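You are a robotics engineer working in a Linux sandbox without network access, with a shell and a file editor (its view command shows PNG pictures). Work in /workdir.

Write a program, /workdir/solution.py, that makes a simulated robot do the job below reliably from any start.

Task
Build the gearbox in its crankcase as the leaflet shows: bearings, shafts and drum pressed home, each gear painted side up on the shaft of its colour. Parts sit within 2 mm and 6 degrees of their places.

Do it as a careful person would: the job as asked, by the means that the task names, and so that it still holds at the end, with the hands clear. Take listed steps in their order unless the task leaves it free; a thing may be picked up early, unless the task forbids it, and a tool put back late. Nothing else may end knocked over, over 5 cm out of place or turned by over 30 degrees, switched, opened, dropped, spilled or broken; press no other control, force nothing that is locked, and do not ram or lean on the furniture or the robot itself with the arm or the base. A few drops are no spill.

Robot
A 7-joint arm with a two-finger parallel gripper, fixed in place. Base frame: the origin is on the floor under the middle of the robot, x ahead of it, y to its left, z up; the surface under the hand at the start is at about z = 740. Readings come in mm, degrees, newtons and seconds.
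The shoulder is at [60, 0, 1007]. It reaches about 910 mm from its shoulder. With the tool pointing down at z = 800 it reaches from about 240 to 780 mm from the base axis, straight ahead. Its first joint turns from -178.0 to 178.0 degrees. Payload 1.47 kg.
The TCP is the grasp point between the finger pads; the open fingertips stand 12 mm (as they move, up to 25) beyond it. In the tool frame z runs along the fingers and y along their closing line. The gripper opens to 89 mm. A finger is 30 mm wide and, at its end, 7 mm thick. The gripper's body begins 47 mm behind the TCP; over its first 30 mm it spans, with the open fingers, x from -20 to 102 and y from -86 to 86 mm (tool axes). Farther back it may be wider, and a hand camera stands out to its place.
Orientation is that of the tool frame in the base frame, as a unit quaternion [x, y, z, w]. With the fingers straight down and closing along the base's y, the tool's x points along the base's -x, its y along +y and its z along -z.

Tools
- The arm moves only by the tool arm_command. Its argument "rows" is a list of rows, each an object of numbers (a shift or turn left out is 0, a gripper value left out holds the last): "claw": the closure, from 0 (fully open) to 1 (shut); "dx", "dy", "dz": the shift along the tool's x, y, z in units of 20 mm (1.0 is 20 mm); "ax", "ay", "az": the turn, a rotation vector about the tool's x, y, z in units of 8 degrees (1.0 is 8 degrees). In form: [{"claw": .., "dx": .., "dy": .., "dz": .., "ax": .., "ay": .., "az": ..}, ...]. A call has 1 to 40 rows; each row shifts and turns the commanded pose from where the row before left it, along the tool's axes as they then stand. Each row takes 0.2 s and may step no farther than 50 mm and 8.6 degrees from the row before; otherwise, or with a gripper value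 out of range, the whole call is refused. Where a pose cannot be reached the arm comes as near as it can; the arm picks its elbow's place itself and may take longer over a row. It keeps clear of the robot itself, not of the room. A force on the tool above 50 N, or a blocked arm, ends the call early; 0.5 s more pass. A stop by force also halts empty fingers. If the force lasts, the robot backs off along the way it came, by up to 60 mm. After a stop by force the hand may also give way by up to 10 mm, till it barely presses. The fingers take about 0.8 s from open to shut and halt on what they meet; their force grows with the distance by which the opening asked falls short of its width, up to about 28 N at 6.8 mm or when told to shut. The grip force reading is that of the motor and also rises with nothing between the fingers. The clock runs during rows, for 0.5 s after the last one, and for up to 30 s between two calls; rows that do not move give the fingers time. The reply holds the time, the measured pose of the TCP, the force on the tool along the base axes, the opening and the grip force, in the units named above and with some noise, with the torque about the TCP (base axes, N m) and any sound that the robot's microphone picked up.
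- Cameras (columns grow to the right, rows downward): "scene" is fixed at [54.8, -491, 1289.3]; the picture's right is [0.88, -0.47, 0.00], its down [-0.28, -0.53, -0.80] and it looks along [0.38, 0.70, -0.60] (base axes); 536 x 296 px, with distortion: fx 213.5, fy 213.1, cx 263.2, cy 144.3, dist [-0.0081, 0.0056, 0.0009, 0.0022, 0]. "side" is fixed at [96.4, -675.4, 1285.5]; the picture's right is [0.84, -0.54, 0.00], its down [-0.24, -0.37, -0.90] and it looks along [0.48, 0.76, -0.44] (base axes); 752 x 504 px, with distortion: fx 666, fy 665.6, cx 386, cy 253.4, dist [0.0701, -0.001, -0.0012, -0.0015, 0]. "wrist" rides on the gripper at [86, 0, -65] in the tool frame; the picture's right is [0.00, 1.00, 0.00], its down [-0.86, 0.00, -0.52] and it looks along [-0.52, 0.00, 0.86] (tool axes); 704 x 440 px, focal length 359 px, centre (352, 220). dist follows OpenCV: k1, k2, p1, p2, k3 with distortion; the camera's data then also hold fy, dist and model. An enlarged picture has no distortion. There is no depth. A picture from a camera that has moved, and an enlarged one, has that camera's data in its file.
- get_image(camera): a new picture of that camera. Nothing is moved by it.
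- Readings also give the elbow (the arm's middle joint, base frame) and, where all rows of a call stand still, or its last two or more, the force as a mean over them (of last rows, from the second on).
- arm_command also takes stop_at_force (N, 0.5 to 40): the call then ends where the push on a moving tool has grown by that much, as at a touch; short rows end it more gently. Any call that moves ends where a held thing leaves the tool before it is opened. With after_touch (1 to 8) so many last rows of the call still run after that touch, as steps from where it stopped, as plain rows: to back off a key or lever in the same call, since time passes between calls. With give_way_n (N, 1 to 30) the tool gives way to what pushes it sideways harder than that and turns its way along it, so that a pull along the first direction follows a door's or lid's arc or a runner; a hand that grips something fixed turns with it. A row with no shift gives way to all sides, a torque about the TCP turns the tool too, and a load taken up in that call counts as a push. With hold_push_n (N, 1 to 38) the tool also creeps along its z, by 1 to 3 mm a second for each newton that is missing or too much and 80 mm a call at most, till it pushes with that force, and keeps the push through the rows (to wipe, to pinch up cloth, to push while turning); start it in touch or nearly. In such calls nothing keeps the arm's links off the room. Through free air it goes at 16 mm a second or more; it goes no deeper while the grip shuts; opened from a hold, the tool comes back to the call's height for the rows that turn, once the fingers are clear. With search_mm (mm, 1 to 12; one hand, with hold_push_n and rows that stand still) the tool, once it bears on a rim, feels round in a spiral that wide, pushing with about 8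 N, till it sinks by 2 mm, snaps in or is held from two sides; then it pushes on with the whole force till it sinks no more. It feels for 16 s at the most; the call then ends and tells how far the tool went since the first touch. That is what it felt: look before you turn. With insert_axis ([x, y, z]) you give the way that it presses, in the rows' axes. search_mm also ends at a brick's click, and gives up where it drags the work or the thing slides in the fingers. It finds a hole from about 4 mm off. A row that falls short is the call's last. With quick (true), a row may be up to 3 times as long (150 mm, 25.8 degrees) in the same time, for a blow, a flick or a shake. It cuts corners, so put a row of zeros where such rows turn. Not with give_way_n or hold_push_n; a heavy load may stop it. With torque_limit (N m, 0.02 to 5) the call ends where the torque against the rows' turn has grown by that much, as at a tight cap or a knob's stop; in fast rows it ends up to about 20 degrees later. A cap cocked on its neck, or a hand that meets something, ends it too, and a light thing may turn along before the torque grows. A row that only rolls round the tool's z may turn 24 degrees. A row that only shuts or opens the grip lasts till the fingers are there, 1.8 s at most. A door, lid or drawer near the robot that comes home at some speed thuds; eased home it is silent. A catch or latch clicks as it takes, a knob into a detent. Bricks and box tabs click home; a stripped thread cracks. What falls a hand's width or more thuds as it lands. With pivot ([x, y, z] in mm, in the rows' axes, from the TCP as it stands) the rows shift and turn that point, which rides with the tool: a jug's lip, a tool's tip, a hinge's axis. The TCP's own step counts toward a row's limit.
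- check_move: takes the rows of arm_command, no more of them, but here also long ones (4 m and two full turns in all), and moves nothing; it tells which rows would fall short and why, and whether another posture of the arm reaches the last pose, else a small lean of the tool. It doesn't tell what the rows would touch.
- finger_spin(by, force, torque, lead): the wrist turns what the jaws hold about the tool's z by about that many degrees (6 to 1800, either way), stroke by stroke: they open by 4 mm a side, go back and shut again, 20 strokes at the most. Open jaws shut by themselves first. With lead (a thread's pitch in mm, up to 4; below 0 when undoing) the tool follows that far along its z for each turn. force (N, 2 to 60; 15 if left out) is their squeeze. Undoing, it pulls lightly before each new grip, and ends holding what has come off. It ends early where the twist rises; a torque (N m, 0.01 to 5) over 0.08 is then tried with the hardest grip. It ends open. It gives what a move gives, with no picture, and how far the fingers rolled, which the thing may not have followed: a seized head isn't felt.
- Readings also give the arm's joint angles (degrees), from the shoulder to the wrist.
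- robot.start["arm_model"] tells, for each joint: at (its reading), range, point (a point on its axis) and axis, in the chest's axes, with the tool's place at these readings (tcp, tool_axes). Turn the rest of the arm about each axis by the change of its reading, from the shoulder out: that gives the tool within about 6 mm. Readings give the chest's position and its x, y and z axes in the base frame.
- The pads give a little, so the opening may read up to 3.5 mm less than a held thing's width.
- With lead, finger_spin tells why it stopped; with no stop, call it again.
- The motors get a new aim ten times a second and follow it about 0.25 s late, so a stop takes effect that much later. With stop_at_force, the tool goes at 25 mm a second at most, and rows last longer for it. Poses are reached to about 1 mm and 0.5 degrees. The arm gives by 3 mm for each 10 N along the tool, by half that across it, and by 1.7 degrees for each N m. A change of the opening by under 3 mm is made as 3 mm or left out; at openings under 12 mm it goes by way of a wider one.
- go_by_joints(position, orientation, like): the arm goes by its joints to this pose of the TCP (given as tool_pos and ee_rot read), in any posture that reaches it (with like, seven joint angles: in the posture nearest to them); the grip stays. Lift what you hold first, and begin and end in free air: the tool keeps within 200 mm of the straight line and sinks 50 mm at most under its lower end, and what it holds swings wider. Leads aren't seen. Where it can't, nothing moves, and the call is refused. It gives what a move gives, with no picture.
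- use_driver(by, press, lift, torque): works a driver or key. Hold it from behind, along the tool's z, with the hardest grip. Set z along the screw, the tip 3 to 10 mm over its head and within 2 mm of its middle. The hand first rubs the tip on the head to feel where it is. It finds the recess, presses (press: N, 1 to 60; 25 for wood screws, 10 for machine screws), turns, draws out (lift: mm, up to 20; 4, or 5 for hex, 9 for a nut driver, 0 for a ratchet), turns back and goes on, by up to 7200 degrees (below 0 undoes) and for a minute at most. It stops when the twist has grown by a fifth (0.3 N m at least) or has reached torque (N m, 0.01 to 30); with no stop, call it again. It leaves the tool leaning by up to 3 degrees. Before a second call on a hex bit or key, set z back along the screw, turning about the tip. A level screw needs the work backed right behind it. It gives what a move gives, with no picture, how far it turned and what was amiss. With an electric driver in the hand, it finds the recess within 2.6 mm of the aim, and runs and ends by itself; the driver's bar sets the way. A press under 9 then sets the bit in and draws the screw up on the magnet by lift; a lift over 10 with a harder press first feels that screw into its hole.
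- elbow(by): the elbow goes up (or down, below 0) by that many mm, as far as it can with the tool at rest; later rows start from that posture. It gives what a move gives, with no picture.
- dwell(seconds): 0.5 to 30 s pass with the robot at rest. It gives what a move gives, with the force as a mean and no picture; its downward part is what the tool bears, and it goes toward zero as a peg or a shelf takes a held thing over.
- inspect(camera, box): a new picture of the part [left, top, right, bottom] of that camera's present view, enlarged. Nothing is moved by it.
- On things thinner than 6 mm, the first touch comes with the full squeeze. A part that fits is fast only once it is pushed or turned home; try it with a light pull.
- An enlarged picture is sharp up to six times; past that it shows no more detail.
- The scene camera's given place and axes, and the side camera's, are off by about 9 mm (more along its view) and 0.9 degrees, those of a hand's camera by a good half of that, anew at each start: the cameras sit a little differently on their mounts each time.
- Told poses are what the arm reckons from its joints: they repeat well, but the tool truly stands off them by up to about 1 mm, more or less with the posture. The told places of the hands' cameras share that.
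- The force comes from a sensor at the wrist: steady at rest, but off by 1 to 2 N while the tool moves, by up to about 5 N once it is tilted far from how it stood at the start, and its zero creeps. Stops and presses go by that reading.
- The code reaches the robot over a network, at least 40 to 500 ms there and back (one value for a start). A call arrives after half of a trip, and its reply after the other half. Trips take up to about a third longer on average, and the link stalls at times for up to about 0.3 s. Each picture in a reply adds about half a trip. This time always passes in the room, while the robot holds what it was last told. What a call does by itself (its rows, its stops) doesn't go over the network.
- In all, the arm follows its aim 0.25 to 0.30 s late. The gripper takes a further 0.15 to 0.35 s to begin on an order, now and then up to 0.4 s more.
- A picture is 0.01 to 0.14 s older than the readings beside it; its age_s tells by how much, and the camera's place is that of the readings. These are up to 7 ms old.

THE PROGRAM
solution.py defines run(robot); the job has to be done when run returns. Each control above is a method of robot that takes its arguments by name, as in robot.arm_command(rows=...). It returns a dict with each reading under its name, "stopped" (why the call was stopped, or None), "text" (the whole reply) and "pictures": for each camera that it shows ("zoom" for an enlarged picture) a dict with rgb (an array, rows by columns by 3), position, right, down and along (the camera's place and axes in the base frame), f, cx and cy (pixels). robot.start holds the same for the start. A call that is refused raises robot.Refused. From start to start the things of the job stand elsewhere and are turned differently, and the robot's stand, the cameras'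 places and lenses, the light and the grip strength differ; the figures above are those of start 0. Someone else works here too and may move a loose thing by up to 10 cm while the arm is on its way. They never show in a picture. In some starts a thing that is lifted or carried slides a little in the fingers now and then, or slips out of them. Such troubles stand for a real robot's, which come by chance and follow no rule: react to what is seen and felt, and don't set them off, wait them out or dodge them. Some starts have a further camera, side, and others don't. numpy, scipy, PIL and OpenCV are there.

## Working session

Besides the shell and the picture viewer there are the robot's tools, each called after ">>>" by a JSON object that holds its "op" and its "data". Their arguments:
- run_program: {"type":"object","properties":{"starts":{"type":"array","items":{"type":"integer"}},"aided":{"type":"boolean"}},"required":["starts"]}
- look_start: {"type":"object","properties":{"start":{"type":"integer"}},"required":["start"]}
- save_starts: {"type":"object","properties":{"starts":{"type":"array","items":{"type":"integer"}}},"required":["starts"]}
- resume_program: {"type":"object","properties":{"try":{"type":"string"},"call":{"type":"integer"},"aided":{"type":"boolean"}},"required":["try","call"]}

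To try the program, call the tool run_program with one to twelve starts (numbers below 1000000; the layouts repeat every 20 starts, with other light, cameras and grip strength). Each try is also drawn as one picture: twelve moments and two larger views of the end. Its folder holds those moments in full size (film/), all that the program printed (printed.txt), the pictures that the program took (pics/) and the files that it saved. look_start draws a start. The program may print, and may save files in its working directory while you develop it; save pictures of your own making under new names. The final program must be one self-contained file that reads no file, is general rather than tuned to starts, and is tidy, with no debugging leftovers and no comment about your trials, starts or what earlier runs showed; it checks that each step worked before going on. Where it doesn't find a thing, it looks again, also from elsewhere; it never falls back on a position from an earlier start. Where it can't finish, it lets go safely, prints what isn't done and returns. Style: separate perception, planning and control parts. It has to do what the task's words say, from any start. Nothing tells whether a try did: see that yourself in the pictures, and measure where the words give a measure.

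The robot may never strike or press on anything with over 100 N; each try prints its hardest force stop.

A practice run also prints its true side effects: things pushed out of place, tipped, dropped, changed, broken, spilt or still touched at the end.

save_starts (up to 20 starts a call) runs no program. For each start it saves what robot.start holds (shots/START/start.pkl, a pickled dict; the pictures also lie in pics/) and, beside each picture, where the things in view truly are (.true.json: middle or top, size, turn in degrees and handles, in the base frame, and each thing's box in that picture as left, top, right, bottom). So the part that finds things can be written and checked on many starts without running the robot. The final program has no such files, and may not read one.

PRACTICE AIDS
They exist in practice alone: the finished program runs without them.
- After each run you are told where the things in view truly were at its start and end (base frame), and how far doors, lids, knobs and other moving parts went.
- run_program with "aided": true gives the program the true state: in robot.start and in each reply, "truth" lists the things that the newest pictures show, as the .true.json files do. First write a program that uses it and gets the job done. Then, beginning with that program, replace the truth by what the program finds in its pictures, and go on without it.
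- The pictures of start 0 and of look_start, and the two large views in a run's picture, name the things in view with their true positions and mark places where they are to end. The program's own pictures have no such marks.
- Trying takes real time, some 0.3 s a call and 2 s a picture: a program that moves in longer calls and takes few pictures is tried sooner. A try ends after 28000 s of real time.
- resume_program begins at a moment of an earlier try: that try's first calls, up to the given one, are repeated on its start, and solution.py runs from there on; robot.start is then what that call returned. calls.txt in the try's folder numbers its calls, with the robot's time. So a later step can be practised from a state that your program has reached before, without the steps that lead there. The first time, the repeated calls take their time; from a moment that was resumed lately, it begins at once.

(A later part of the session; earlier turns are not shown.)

```bash
cd /workdir && cat src/c_see.py
```

```text
# ======================================================================================
# Perception
# ======================================================================================

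CHANNELS = {"red": (1, -2, 1), "yellow": (0, 1, -1), "blue": (-1, 0, 1), "grey": (0.3, 0.4, 0.3)}


class View:
    """A picture with the pose of its camera and of the hand that took it."""

    def __init__(self, hand, mount, lens, rgb=None):
        self.hand, self.lens, self.rgb = hand, lens, rgb
        self.position, self.axes = hand.to_base(mount[0]), hand.axes @ mount[1]
        self.f, self.centre = lens[0], np.array(lens[1:])
        self._channels = {}

    def remounted(self, mount):
        return View(self.hand, mount, self.lens, self.rgb)

    def project(self, points):
        local = (np.asarray(points, float) - self.position) @ self.axes
        return self.centre + self.f * local[..., :2] / np.maximum(local[..., 2:], 1e-3)

    def depth(self, point):
        return float((point - self.position) @ self.axes[:, 2])

    def rays(self, pixels):
        flat = (np.asarray(pixels, float) - self.centre) / self.f
        return np.concatenate([flat, np.ones(flat.shape[:-1] + (1,))], -1) @ self.axes.T

    def on_plane(self, pixels, origin, normal=UP):
        rays = self.rays(pixels)
        return self.position + rays * (((origin - self.position) @ normal) / (rays @ normal))[..., None]

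    def middle(self, z):
        """The point at that height which the picture is centred on."""
        return self.on_plane(np.array(self.rgb.shape[1::-1]) / 2, z * UP)

    def sample(self, colour, points):
        """How much of that colour the picture shows at a grid of points; NaN outside it."""
        if colour not in self._channels:
            plane = self.rgb.astype(np.float32) @ np.float32(CHANNELS[colour])
            self._channels[colour] = cv2.GaussianBlur(plane, (0, 0), 0.8)
        pixels = np.clip(self.project(points) - 0.5, -9, 9999).astype(np.float32)
        return cv2.remap(self._channels[colour], pixels[..., 0], pixels[..., 1], cv2.INTER_LINEAR, borderValue=math.nan)


class HandCamera:
    """The wrist camera, and how it sits on the hand."""
    NOMINAL = (np.array([86.4, 0.0, -65.1]), turn([0, -31.15, 0]) @ turn([0, 0, 90]))

    def __init__(self, robot, arm):
        first = robot.start["pictures"]["wrist"]
        self.robot, self.arm, self.mount = robot, arm, self.NOMINAL
        self.lens = (first["f"], first["cx"], first["cy"])
        self.size = np.array(first["rgb"].shape[1::-1])
        self._gaps = []

    def _view(self, picture):
        """The hand's pose is read off the camera's told place, less its steady gap to the told TCP."""
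        axes = np.stack([picture[key] for key in ("right", "down", "along")], 1)
        axes = Rotation.from_matrix(axes).as_matrix() @ self.NOMINAL[1].T
        pos = picture["position"] - axes @ self.NOMINAL[0]
        self._gaps.append(pos - self.arm.pose.pos)
        hand = Pose.from_axes(pos - np.median(self._gaps, 0), axes, self.arm.pose.yaw)
        return View(hand, self.mount, (picture["f"], picture["cx"], picture["cy"]), picture["rgb"])

    def wide(self):
        return self._view(self.robot.get_image(camera="wrist")["pictures"]["wrist"])

    def zoom(self, point, radius):
        """An enlarged picture that takes in so much round a point."""
        view = View(self.arm.pose, self.mount, self.lens)
        share = np.clip(2 * radius * view.f / max(view.depth(point), 1.0) / self.size[1], 1 / 6, 0.98)
        half = share * self.size / 2
        middle = np.clip(view.project(point), half, self.size - half)
        box = [int(round(edge)) for edge in (*(middle - half), *(middle + half))]
        return self._view(self.robot.inspect(camera="wrist", box=box)["pictures"]["zoom"])

    def calibrate(self, sightings, guesses, z):
        """Fits the mount to (view, name, pixel) sightings of points at height z. Gives the points and the misfit."""
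        names = list(guesses)

        def mount(x):
            return self.NOMINAL[0] + x[:3], turn(x[3:6]) @ self.NOMINAL[1]

        def misses(x):
            points, errors = x[6:].reshape(-1, 3), []
            for view, name, pixel in sightings:
                trial, point = view.remounted(mount(x)), points[names.index(name)]
                errors.extend((trial.project(point) - pixel) * trial.depth(point) / trial.f)
            return np.r_[errors, points[:, 2] - z, x[:3] * 0.01, x[3:6] * 0.1]

        fit = least_squares(misses, np.r_[np.zeros(6), np.ravel(list(guesses.values()))], loss="soft_l1", f_scale=0.3)
        self.mount = mount(fit.x)
        return dict(zip(names, fit.x[6:].reshape(-1, 3))), float(np.sqrt(np.mean(fit.fun[:-6] ** 2)))


@dataclass
class Sighting:
    """The middle of a part's top, how sure the pictures are of it, and the way that the top faces."""
    part: Part
    top: np.ndarray
    score: float = 1.0
    axis: np.ndarray = field(default_factory=UP.copy)

    @property
    def centre(self):
        return self.top - self.part.height / 2 * self.axis

    @property
    def upright(self):
        return self.axis[2] > 0.999


@dataclass
class Fit:
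    """A mark fitted to its edges; share is how much of them the picture bears out."""
    centre: np.ndarray
    normal: np.ndarray
    mark: Mark
    share: float


def find_marks(view, mark, centre, reach, normal=UP, least=20.0):
    """Where the view shows a mark on a plane near centre, as (place, contrast), the clearest first."""
    step = float(np.clip(reach / 100, 0.4, 1.0))
    span = np.arange(-int((reach + mark.outer + 3) / step), int((reach + mark.outer + 3) / step) + 1) * step
    first, second = plane_axes(normal)
    grid = centre + span[:, None, None] * first + span[None, :, None] * second
    plane = view.sample(mark.colour, grid)
    size = int((mark.outer + 3) / step)
    radius = np.hypot(*np.mgrid[-size:size + 1, -size:size + 1]) * step
    low, high = (mark.inner - 4, mark.inner - 0.5) if mark.inner else (mark.outer + 0.7, mark.outer + 3)
    paint, bare = (radius >= mark.inner) & (radius <= mark.outer), (radius > low) & (radius < high)
    contrast = cv2.filter2D(np.nan_to_num(plane), -1, paint / paint.sum() - bare / bare.sum())
    contrast[cv2.dilate(np.isnan(plane).astype(np.uint8), (paint | bare).astype(np.uint8)) > 0] = 0
    contrast, grid = contrast[size:-size, size:-size], grid[size:-size, size:-size]
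    peaks = (contrast > least) & (contrast == cv2.dilate(contrast, np.ones((size | 1, size | 1))))
    return sorted(zip(grid[peaks], contrast[peaks]), key=lambda peak: -peak[1])[:40]


def fit_mark(view, mark, centre, normal=UP, free="plane"):
    """Fits a mark's circles to its edges, or gives None.

    free is "plane" (it slides in its plane, and its radii are measured), "place" (its size
    tells its distance) or "pose" (it may be tilted as well).
    """
    radii, signs = (np.array([mark.outer, mark.inner]), (-1, 1)) if mark.inner else (np.array([mark.outer]), (-1,))
    count = 72
    for window in (1.2, 0.8, 0.5):
        first, second = plane_axes(normal)
        offsets, edges = np.arange(-window, window + 0.01, 0.05), []
        for radius, sign in zip(radii, signs):
            points = centre + spokes(count, normal)[:, None] * (radius + offsets)[None, :, None]
            slope = np.nan_to_num(sign * np.gradient(view.sample(mark.colour, points), 0.05, axis=1))
            slope = cv2.GaussianBlur(slope, (9, 1), 2.0)
            best, strength = slope.argmax(1), slope.max(1)
            good = (best > 0) & (best < len(offsets) - 1) & (strength > max(20.0, 0.3 * np.percentile(strength, 80)))
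            edges.append(view.project(points[np.arange(count), best][good]))
        if sum(map(len, edges)) < count / 3:
            return None

        def unpack(x):
            if free == "plane":
                return centre + x[0] * first + x[1] * second, normal, radii + x[2:2 + len(radii)]
            tilted = normal + (x[3] * first + x[4] * second if free == "pose" else 0)
            return centre + x[:3], tilted / np.linalg.norm(tilted), radii

        def misses(x):
            middle, facing, sizes = unpack(x)
            return np.concatenate([np.linalg.norm(view.on_plane(edge, middle, facing) - middle, axis=1) - size
                                   for edge, size in zip(edges, sizes)] + [0.02 * x])

        fit = least_squares(misses, np.zeros(5), loss="cauchy", f_scale=0.1)
        centre, normal, radii = unpack(fit.x)
    share = np.sum(np.abs(fit.fun[:-5]) < 0.2) / (count * len(radii))
    return Fit(centre, normal, Mark(mark.colour, radii[1] if mark.inner else 0, radii[0]), float(share))


def rim_score(view, centre, radius, normal=UP):
    """The share of a circle along which the picture has an edge that follows it."""
    rays = spokes(60, normal)[:, None]
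    across = view.sample("grey", centre + rays * (radius + np.linspace(-0.6, 0.6, 7))[:, None])
    rise = np.abs(np.nan_to_num(across[:, 2:] - across[:, :-2])).max(1)
    along = np.abs(np.nan_to_num(across - np.roll(across, 1, 0))).mean(1) * 0.4 / (radius * math.pi / 30)
    return float(np.mean(np.clip((rise - 1.5 * along - 2.0) / 6, 0, 1)))


def sight_drum(view, near, reach):
    """The drum has no paint: it is told by the rims of its stub and of its body."""
    def score(top):
        return (rim_score(view, top, DRUM.mark.outer) + rim_score(view, top - (shoulder + 0.5) * UP, radius - 0.4)) / 2

    top, (shoulder, _, radius) = near, DRUM.spans[1]
    for step in (reach / 4, reach / 12):
        top = max((top + step * np.array([x, y, 0]) for x, y in itertools.product(range(-4, 5), repeat=2)), key=score)
    return Sighting(DRUM, top, score(top))


def measure_mark(view, mark, near, reach, normal=UP, free="plane"):
    """The best fit of a mark that lies within reach of a point, or None."""
    peaks = [centre for centre, _ in find_marks(view, mark, near, reach, normal)[:2]]
    starts = peaks + [centre + 1.3 * spoke for centre in peaks[:1] for spoke in spokes(4, normal)]
    fits = [fit_mark(view, mark, centre, normal, free) for centre in starts]
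    fits = [fit for fit in fits if fit and fit.share > 0.3 and abs(fit.mark.outer - mark.outer) < 0.7]
    return max(fits, key=lambda fit: fit.share, default=None)


def measure_shaft(view, part, near, reach):
    """The fit of the top of a shaft that stands within reach of a point, or None."""
    if part is not DRUM:
        return measure_mark(view, part.mark, near, reach)
    seen = sight_drum(view, near, reach)
    return Fit(seen.top, UP, part.mark, seen.score) if seen.score > 0.7 else None


def tooth_beat(view, part, faces, normal=UP):
    """For each of several places of a gear's face: the share of the shading round its rim that has the teeth's beat."""
    shading = view.sample("grey", faces[:, None] + (part.girth / 2 + 0.2) * spokes(6 * part.teeth, normal))
    power = np.abs(np.fft.rfft(np.nan_to_num(shading - np.roll(shading, 2, 1)))) ** 2
    return power[:, part.teeth] / (power.sum(1) + 6 * (6 * part.teeth) ** 2)


def sight_gear(view, part, near):
    """Centres a gear on its teeth."""
    top = near
    for step in (1.0, 0.3):
        tops = top + step * np.array([(x, y, 0) for x, y in itertools.product(range(-4, 5), repeat=2)])
        scores = tooth_beat(view, part, tops - GEAR_HUB * UP)
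        top = tops[scores.argmax()]
    return Sighting(part, top, float(scores.max()))


def sight_bearing(view, part, top):
    """The score is the share of the circle on which a red seal lies between two bare rings."""
    inner, seal, outer = np.nan_to_num(view.sample("red", top + np.array([7.4, 10.8, 14.4])[:, None, None] * spokes(48)))
    return Sighting(part, top, float(np.mean(seal - np.maximum(inner, outer) > max(0.4 * np.median(seal - inner), 12.0))) ** 3)


def find_flat_parts(view, centre, reach):
    """The gears and bearings that lie near a point of a level surface, painted side up."""
    found = []
    for mark in dict.fromkeys(part.mark for part in FLAT_PARTS):
        parts = [part for part in FLAT_PARTS if part.mark == mark]
        for top, contrast in find_marks(view, mark, centre + parts[0].height * UP, reach, least=7.0):
            for part in parts:
                seen = (sight_gear if part.shape == "gear" else sight_bearing)(view, part, top)
                found.append(replace(seen, score=seen.score + min(contrast, 40.0) / 200))
    return distinct([seen for seen in found if seen.score > 0.52])


def distinct(sightings):
    """One sighting for each place: the surest."""
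    kept = []
    for seen in sorted(sightings, key=lambda seen: -seen.score):
        if all(apart(seen.top, other.top) > 15 for other in kept):
            kept.append(seen)
    return kept


def find_row(views, row, tolerance):
    """Finds three (mark, height, y) that stand in a row; gives the frame whose y axis is that row, or None."""
    seen = [[peak for view in views for peak in find_marks(view, mark, view.middle(z), 300)] for mark, z, _ in row]
    (first, middle, last), best, frame = (y for _, _, y in row), 0.0, None
    for (start, one), (end, two) in itertools.product(seen[0], seen[2]):
        if abs(apart(start, end) - (last - first)) > tolerance:
            continue
        between = start + (end - start) * (middle - first) / (last - first)
        for point, three in seen[1]:
            if apart(point, between) < tolerance and min(one, two, three) > best:
                best = min(one, two, three)
                yaw = math.degrees(math.atan2(start[0] - end[0], end[1] - start[1]))
                frame = Frame((point + between) / 2 - middle * heading(yaw + 90), yaw)
    return frame


def find_case(views, floor):
    row = [(Mark(colour, 0, DOT_RADIUS), floor, y) for colour, y in CASE_DOTS.items()]
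    return next(filter(None, (find_row([view], row, 4.5) for view in views)), None)


def find_rack(views, table):
    row = [(part.mark, table + RACK_FOOT + part.height, RACK_SLOTS[part]) for part in (SPINDLE, COUNTERSHAFT, MAINSHAFT)]
    frame = find_row(views, row, 3.5)
    return frame and Frame(at_height(frame.origin, table), frame.yaw)


def find_leaflet(views, table):
    """The frame in the middle of the leaflet's foot: the long edge where the table gives way to white."""
    step, best, frame = 3.0, 15.0, None
    depth, side = np.arange(600, 1050, step), np.arange(-700, 700, step)
    for yaw in np.arange(-40, 41, 1.0):
        grid = table * UP + depth[:, None, None] * heading(yaw) + side[None, :, None] * heading(yaw + 90)
        greys = np.array([view.sample("grey", grid) for view in views])
        rises = np.minimum(greys[:, 3:] - greys[:, :-3], 40.0)
        rise = np.nansum(rises, 0) / np.maximum(np.sum(~np.isnan(rises), 0), 1)
        edge = cv2.blur(rise * (np.abs(grid[1:-2, :, 1]) < 450), (int(LEAFLET_WIDTH / step), 1))
        if edge.max() > best:
            row, column = np.unravel_index(edge.argmax(), edge.shape)
            best, frame = edge.max(), Frame(grid[row + 1, column], float(yaw))
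    return frame
```

```bash
cd /workdir && cat src/c_stray.py drop.py off.py t3.py t4.py
```

```text
class EdgeMap:
    """A view's edges, sorted by their direction, and its paint of one colour; all spread to several widths."""
    DIRECTIONS = 12
    SPREADS = (4, 2, 1)

    def __init__(self, view, colour):
        self.view = view
        picture = cv2.GaussianBlur(view.rgb.astype(np.float32), (0, 0), 0.8)
        down, right = np.gradient(picture, axis=(0, 1))
        layers = []
        for angle in np.arange(self.DIRECTIONS) * math.pi / self.DIRECTIONS:
            cos, sin = math.cos(angle), math.sin(angle)
            across, along = np.abs(down * cos - right * sin).max(2), np.abs(down * sin + right * cos).max(2)
            beside = [cv2.warpAffine(across, np.float32([[1, 0, -way * sin], [0, 1, way * cos]]), across.shape[::-1])
                      for way in (-1, 1)]
            crest = np.maximum(across - 2 * along - 0.5, 0) * (across >= np.maximum(*beside))
            layers.append(crest / (crest + 1.5))
        paint = cv2.morphologyEx(picture @ np.float32(CHANNELS[colour]), cv2.MORPH_TOPHAT, np.ones((21, 21)))
        layers.append(np.clip(paint / 20 - 0.6, 0, 1))
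        maps = [[cv2.GaussianBlur(cv2.dilate(layer, np.ones((2 * spread + 1,) * 2)), (0, 0), 0.2 + 0.5 * spread)
                 for layer in layers] for spread in self.SPREADS]
        self.maps = np.pad(np.uint8(255 * np.array(maps)), ((0, 0), (0, 0), (1, 1), (1, 1)))

    def support(self, lines, centres, axes, level):
        """How well the picture bears out a part's lines, for many of its poses at once."""
        view, maps = self.view, self.maps[level]
        centres, axes = np.float32((centres - view.position) @ view.axes), np.float32(axes @ view.axes)
        side = unit(np.cross(axes, -centres))
        frames = np.stack([np.cross(side, axes), side, axes], 2).reshape(-1, 3)
        points, ways = ((frames @ local.T).reshape(len(centres), 3, -1) for local in lines)
        points += centres[:, :, None]
        flat = points[:, :2] / np.maximum(points[:, 2:], 1.0)
        ways = ways[:, :2] - flat * ways[:, 2:]
        layer = np.int32((np.arctan2(ways[:, 1], ways[:, 0]) / math.pi + 1) * self.DIRECTIONS + 0.5) % self.DIRECTIONS
        layer[:, ~lines[1].any(1)] = self.DIRECTIONS
        column, row = (np.int32(np.clip(flat[:, k] * view.f + view.centre[k] + 1, 0, maps.shape[2 - k] - 1)) for k in (0, 1))
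        return maps[layer, row, column].mean(1) / 255


def lines_of(part, flipped):
    """Points on the lines that a part shows, and the lines' directions there; a point of paint has none.

    They are given about the part's centre, with z along its axis and x towards the camera.
    A flat part has z out of the face that is turned up.
    """
    def ring(depth, radius, angles, way):
        out = np.array([heading(angle) for angle in angles])
        ways = {"round": np.cross(UP, out), "out": out, "along": 0 * out + UP, "paint": 0 * out}[way]
        return list(zip((part.height / 2 - depth) * UP + radius * out, ways))

    mark, around, lines = part.mark, np.arange(0, 360, 30), []
    if part.shape == "shaft":
        for upper, lower, radius in part.spans:
            for depth in np.arange(upper + 2, lower - 0.5, 6):
                lines += ring(depth, radius, (-88, 88), "along")
        radii = [0] + [radius for _, _, radius in part.spans] + [0]
        for depth, above, below in zip([0] + [lower for _, lower, _ in part.spans], radii, radii[1:]):
            lines += ring(depth, max(above, below), (-40, 0, 40), "round")
    elif flipped:
        lines += ring(0, mark.inner - 0.5, around, "round") + ring(0, mark.inner + 0.8, around + 15, "round")
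    else:
        lines += ring(0, mark.inner, around, "round") + ring(0, mark.outer, around + 15, "round")
        lines += ring(0, (mark.inner + mark.outer) / 2, np.arange(0, 360, 20), "paint")
    if part.shape == "bearing":
        lines += ring(0, part.girth / 2 - 0.3, around, "round")
    if part.shape == "gear":
        lines += ring(0 if flipped else GEAR_HUB, part.girth / 2, np.arange(0, 360, 17), "out")
    return np.float32(lines).swapaxes(0, 1)


def resting_poses(part, places, chance):
    """Centres and axes in which a part might have come to rest over these places: on them, or leaning on something."""
    count = len(places)
    leaning = chance.random((count, 1)) < 0.5
    lying = chance.random((count, 1)) < (0.9 if part.shape == "shaft" else 0)
    axes = np.where(lying, unit(chance.normal(size=(count, 3)) * [1, 1, 0]), UP)
    rise = np.where(lying, part.girth / 2 - 1, part.height / 2) + leaning * chance.exponential(12, (count, 1))
    return places + rise * UP, unit(axes + leaning * chance.normal(0, 0.25, (count, 3)))


def steadiness(part, upright):
    """A weight that favours the attitudes in which a part needs nothing to lean on."""
    if part.shape == "shaft":
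        return np.interp(upright, [-0.9, -0.5, -0.3, 0.3, 0.5, 0.95, 0.99], [0.7, 0.85, 1, 1, 0.85, 0.85, 1])
    return np.interp(upright, [0.25, 0.35, 0.85], [0, 0.7, 1])


def climb(part, centres, axes, score, chance):
    """Scores chance poses on widely spread edges; the best of each neighbourhood then climb on ever sharper ones."""
    order = np.argsort(-score(centres, axes, 0))
    cells = np.floor(np.c_[centres[order, :2] / 9, 1.2 * axes[order, :2]])
    best = order[np.sort(np.unique(cells, axis=0, return_index=True)[1])]
    centres, axes, tries = centres[best], axes[best], 40
    for level, keep, stride in [(0, 900, 3.0)] * 4 + [(1, 400, 1.6)] * 5 + [(2, 100, 1.0)] * 6 + [(2, 40, 0.5)] * 8:
        centres, axes = (np.repeat(poses[:keep, None], tries, 1) for poses in (centres, axes))
        shift, slide, tilt = chance.normal(size=(3, *centres.shape)) * stride * np.linspace(0, 1.3, tries)[:, None]
        centres = centres + shift + slide[..., :1] * axes * part.height / 30
        axes = unit(axes + tilt * 2 / max(part.height, 0.8 * part.girth))
        axes[:, 1::8] *= -1
        scores = score(centres.reshape(-1, 3), axes.reshape(-1, 3), level).reshape(-1, tries)
        order = np.argsort(-scores.max(1))
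        centres, axes, scores = (values[order, scores.argmax(1)[order]] for values in (centres, axes, scores))
    return zip(centres, axes, scores)


def find_stray(views, part, places, possible, votes=3):
    """The pose of a part that lies anyhow over one of the places, as the best of the views bear it out.

    possible tells at which centres the part can be at all.
    """
    edges, chance, found = [EdgeMap(view, part.mark.colour) for view in views], np.random.default_rng(0), []
    for flipped in (False, True) if part.shape == "gear" else (False,):
        lines = lines_of(part, flipped)

        def score(centres, axes, level):
            shares = np.concatenate([[edge.support(lines, centres[k:k + 4000], axes[k:k + 4000], level) for edge in edges]
                                     for k in range(0, len(centres), 4000)], 1)
            return np.sort(shares, 0)[-votes:].mean(0) * steadiness(part, axes[:, 2]) * possible(centres)

        for centre, axis, share in climb(part, *resting_poses(part, places, chance), score, chance):
            if part.shape == "gear":
                face = centre + (part.height / 2 - (0 if flipped else GEAR_HUB)) * axis
                beats = sorted(tooth_beat(view, part, face[None], axis)[0] for view in views)
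                share = (share + min(2 * np.mean(beats[-votes:]), 1.0)) / 2
            axis = -axis if flipped else axis
            found.append(Sighting(part, centre + part.height / 2 * axis, float(share), axis))
    return max(found, key=lambda seen: seen.score)




# ---- drop samples (aided)
def run(robot):
    rec=Rec(robot); b=Builder(rec); _B.append(b)
    try: drops(b,rec)
    except Exception: log(_tb.format_exc()); print(_tb.format_exc()[-200:])
def drops(b,rec):
    b.survey(); arm,bench=b.arm,b.bench
    rng=np.random.default_rng(int(abs(bench.loose[5].top[0])*100)); mode=rng.random()<0.35; n=0
    for k,step in enumerate(STEPS):
        if mode and k<4: b.carry_out(step); continue
        if step.part.shape=='gear' and (not mode or step.seat=='red'): continue
        try:
            b.fetch(step)
        except (Setback,Unfinished) as e: log('skip',str(e)); b.hold=None; arm.aim=arm.pose; continue
        part=step.part
        seat=bench.case.point(*SEATS[step.seat],{'bearing':16,'shaft':20,'gear':100}[part.shape]+part.height)
        path=plan_carry(bench,arm.aim,b.hold.pose(seat,bench.case.yaw+90),hand_boxes(arm.opening,b.hold))
        rows=[p for s,e in zip([arm.aim]+path,path) if np.linalg.norm(e.pos-s.pos)>0.1 for p in s.steps_to(e,30,8)+[e]]
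        j=int(len(rows)*(rng.uniform(0.0,0.65) if part.shape=='shaft' else rng.uniform(0.3,0.65)))
        out=[]
        for i,(s,e) in enumerate(zip([arm.aim]+rows,rows[:j+3])):
            sh=s.to_tool(e.pos)/20; sp=Rotation.from_matrix(s.axes.T@e.axes).as_rotvec(degrees=True)/8
            out.append(dict(zip(("claw","dx","dy","dz","ax","ay","az"),map(float,(1.0 if i<j else 1-min(part.girth+25,89)/89,*sh,*sp)))))
        arm._read(rec.arm_command(rows=out),rows[min(j+2,len(rows)-1)].yaw); arm.aim=arm.pose; b.hold=None; arm.set_opening(89); arm.rest(8)
        here=at_height(rows[min(j+2,len(rows)-1)].pos,bench.table+20); arm.move(arm.aim.raised(40))
        n+=1; first=len(_VIEWS)+1; truth={}
        for pose in plan_views(bench,here,b.camera.mount[0],230):
            b.go(pose,89); _CTX.append('drop%d'%n); b.camera.wide(); _CTX.pop()
            for t in rec.last.get('truth',[]): truth[(t['name'],tuple(t['centre']))]=t
        for t in rec.get_image(camera='scene').get('truth',[]): truth[(t['name'],tuple(t['centre']))]=t
        _pk.dump(dict(part=part.name,here=here,at=rows[min(j,len(rows)-1)].pos,truth=list(truth.values()),case=(bench.case.origin,bench.case.yaw),rack=(bench.rack.origin,bench.rack.yaw),
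            loose=[(s.part.name,s.top) for s in bench.loose],fitted=[(STEPS.index(k),s.top) for k,s in bench.fitted.items()]),open('drop%d.meta'%n,'wb'))
import glob,pickle,os,sys,time
for f in sorted(glob.glob('/workdir/src/*.py')): exec(compile(open(f).read(),f,'exec'))
from PIL import Image
def load(f,meta=None):
    d=pickle.load(open(f,'rb')); h=Pose(d['hand'][0],*d['hand'][1])
    mount=(meta['place'],meta['axes']) if meta else (h.to_tool(d['position']),h.axes.T@d['axes'])
    rgb=d['rgb'] if d['rgb'].ndim==3 else cv2.imdecode(d['rgb'],1)
    return View(h,mount,(d['f'],*d['centre']),rgb)
def tile(ims,cols,name,scale=1):
    h=max(i.shape[0] for i in ims); w=max(i.shape[1] for i in ims); rows=-(-len(ims)//cols)
    o=np.zeros((rows*h,cols*w,3),np.uint8)
    for k,i in enumerate(ims):
        if i.ndim==2: i=np.dstack([i]*3)
        o[k//cols*h:k//cols*h+i.shape[0],k%cols*w:k%cols*w+i.shape[1]]=i
    if scale!=1: o=cv2.resize(o,None,fx=scale,fy=scale,interpolation=cv2.INTER_AREA)
    Image.fromarray(o).save('/workdir/tmp/'+name+'.png')
def kind(t):
    n=t['name']
    if 'gear' not in n or t['size'][2]>20: return None
    if 'bearing' in n: return BEARING
    return min([p for p in FLAT_PARTS if p.shape=='gear' and p.mark.colour in n.replace('-',' ').split()],key=lambda p:abs(p.width-t['size'][0]))

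PARTS={p.name:p for p in [s.part for s in STEPS]}
def samples(pattern):
    out=[]
    for f in sorted(glob.glob(pattern+'/drop*.meta')):
        d=os.path.dirname(f); n=os.path.basename(f)[:-5]; m=pickle.load(open(f,'rb')); part=PARTS[m['part']]
        prev=os.path.join(d,'drop%d.meta'%(int(n[4:])-1)); old=[tuple(t['centre']) for t in pickle.load(open(prev,'rb'))['truth']] if os.path.exists(prev) else []
        def is_it(t):
            if part.shape=='shaft': return t['name']==part.name
            if part is BEARING: return 'bearing' in t['name'] and all(np.linalg.norm(np.array(t['centre'])[:2]-p[:2])>5 for k,p in m['loose'] if k=='bearing') and tuple(t['centre']) not in old
            names={37:'biggest yellow',32:'big yellow',28:'small yellow',24:'smallest yellow',18:'small blue',22:'medium blue',26:'big blue',20:'red'}
            return t['name'].startswith(names[part.teeth]+'-')
        ts=[t for t in m['truth'] if is_it(t)]
        m.update(part=part,t=ts[-1] if ts else None,files=sorted(glob.glob(d+'/v*_%s.pkl'%n)),id=d[5:8]+'_'+d.split('start')[1]+'_'+n[4:]); out.append(m)
    return out
exec(open('off.py').read())
from multiprocessing import Pool
def bench_from(m):
    b=Bench(Frame(*m['case'])); b.rack=Frame(*m['rack']); b.loose=[Sighting(PARTS[n],t) for n,t in m['loose']]; b.fitted={STEPS[k]:Sighting(STEPS[k].part,t) for k,t in m['fitted']}
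    return b
OLD=pickle.load(open('tmp/strays0.pkl','rb'))
def one(m):
    cv2.setNumThreads(1)
    b=bench_from(m); vs=[load(f) for f in m['files']]; t=m['t']; t0=time.time()
    known=[np.array(x['centre']) for x in m['truth'] if x is not t and x['centre']!=t['centre']]
    rng=np.random.default_rng(1); N=200000
    P=m['here']+np.c_[rng.uniform(-130,130,(N,2)),np.zeros(N)]
    ins=b.case.covers(CASE_OUTLINE,P); P[:,2]=np.where(ins,b.case.origin[2],b.table)
    K=[]
    for x in m['truth']:
        if x['centre']==t['centre'] or x['name']=='leaflet': continue
        c=np.array(x['centre']); sz=x['size']
        if 60<x['tilt']<120:
            tp,ax=min(OLD.values(),key=lambda e:abs(np.linalg.norm(e[0]-c)-40)+np.linalg.norm(np.cross(e[0]-c,e[1])))
            K+=[[*(c+d*ax)[:2],c[2]+8,10] for d in range(-40,41,10)]
        elif sz[2]<20 or m['part'].shape=='shaft': K.append([*c[:2],c[2]+sz[2]/2,sz[0]/2+(0 if m['part'].shape=='shaft' else 0.3*m['part'].girth)])
    K=np.array(K)
    def allowed(c): return (c[:,2]>b.table+3)&~np.any((np.hypot(c[:,None,0]-K[:,0],c[:,None,1]-K[:,1])<K[:,3])&(c[:,None,2]<K[:,2]+1),1)
    s=find_stray(vs,m['part'],P,allowed); dt=time.time()-t0
    c=np.array(t['centre'])
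    P2=P[np.hypot(*(P-c)[:,:2].T)>max(m['part'].height,m['part'].girth)*0.7+20]; al=allowed
    s2=s if os.environ.get('Q') else find_stray(vs,m['part'],P2,lambda x:al(x)&(np.hypot(*(x-c)[:,:2].T)>max(m['part'].height,m['part'].girth)*0.7+20))
    return m['id'][4:],m['part'].name[:19].replace(' gear with',''),'%.2f/%.2f'%(s.score,s2.score),np.round(s.centre-c).astype(int).tolist(),'tilt %.0f/%d'%(math.degrees(math.acos(s.axis[2])),t['tilt']),int(apart(c,m['here'])),'%.2f %.2f'%(s.raw,s.beat) if hasattr(s,'raw') else '',s.top,s.axis
S=[m for m in samples('runs/01[34]_*') if m['t'] and m['files'] and (len(sys.argv)<2 or m['id'][4:] in sys.argv[1:])]
with Pool(os.cpu_count()) as p: R=p.map(one,S,1)
for r in R:
    if np.abs(r[3]).max()>2 or r[1][:3] in('yel','blu') or os.environ.get('V'): print(*r[:-2])
for k in sorted({r[1] for r in R}):
    if k[:3] not in('yel','blu'): print(k,*sorted(r[2].replace('0.','') for r in R if r[1]==k and np.abs(r[3]).max()<=3))
pickle.dump({r[0]:r[-2:] for r in R},open('tmp/strays.pkl','wb'))
exec(open('off.py').read())
R=pickle.load(open('tmp/strays.pkl','rb'))
for m in samples('runs/01[34]_*'):
    k=m['id'][4:]
    if k not in R or k in('24_5','25_3'): continue
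    b=Bench(Frame(*m['case'])); b.rack=Frame(*m['rack']); b.loose=[Sighting(PARTS[n],t) for n,t in m['loose']]; b.fitted={STEPS[k]:Sighting(STEPS[k].part,t) for k,t in m['fitted']}
    d=os.path.dirname(m['files'][0]); l=[x for x in open(d+'/log.txt') if x.startswith('< take_stock')][0]
    import re; f=re.findall(r'F\(\[(.*?)\] (\S+?)\)',l)[1]; b.leaflet=Frame(np.array(eval(f[0])),float(f[1]))
    b.note_stray(Sighting(m['part'],R[k][0],1.0,R[k][1])); seen=b.loose[-1]
    if b.on_table(seen): continue
    t0=time.time(); eye=HandCamera.NOMINAL[0]
    g=seen.upright and plan_grasp(b,seen,eye); how='up'
    if not g: g=plan_rescue(b,seen); how='res'
    if g is None: print(k,m['part'].name[:8],seen.centre.round(),'NONE',seen.axis.round(2),'%.0fs'%(time.time()-t0)); continue
    print(k,m['part'].name[:8],how,g.pose.angles.round().astype(int),'h%.0f q%d w%d o%d c%.1f'%(g.hold.pitch,g.hold.quarters,g.hold.width,g.opening,g.room),'%.0fs'%(time.time()-t0))
t0=time.time(); print(plan_parking(b,g.hold,g.pose),time.time()-t0,len(b.obstacles()))
```

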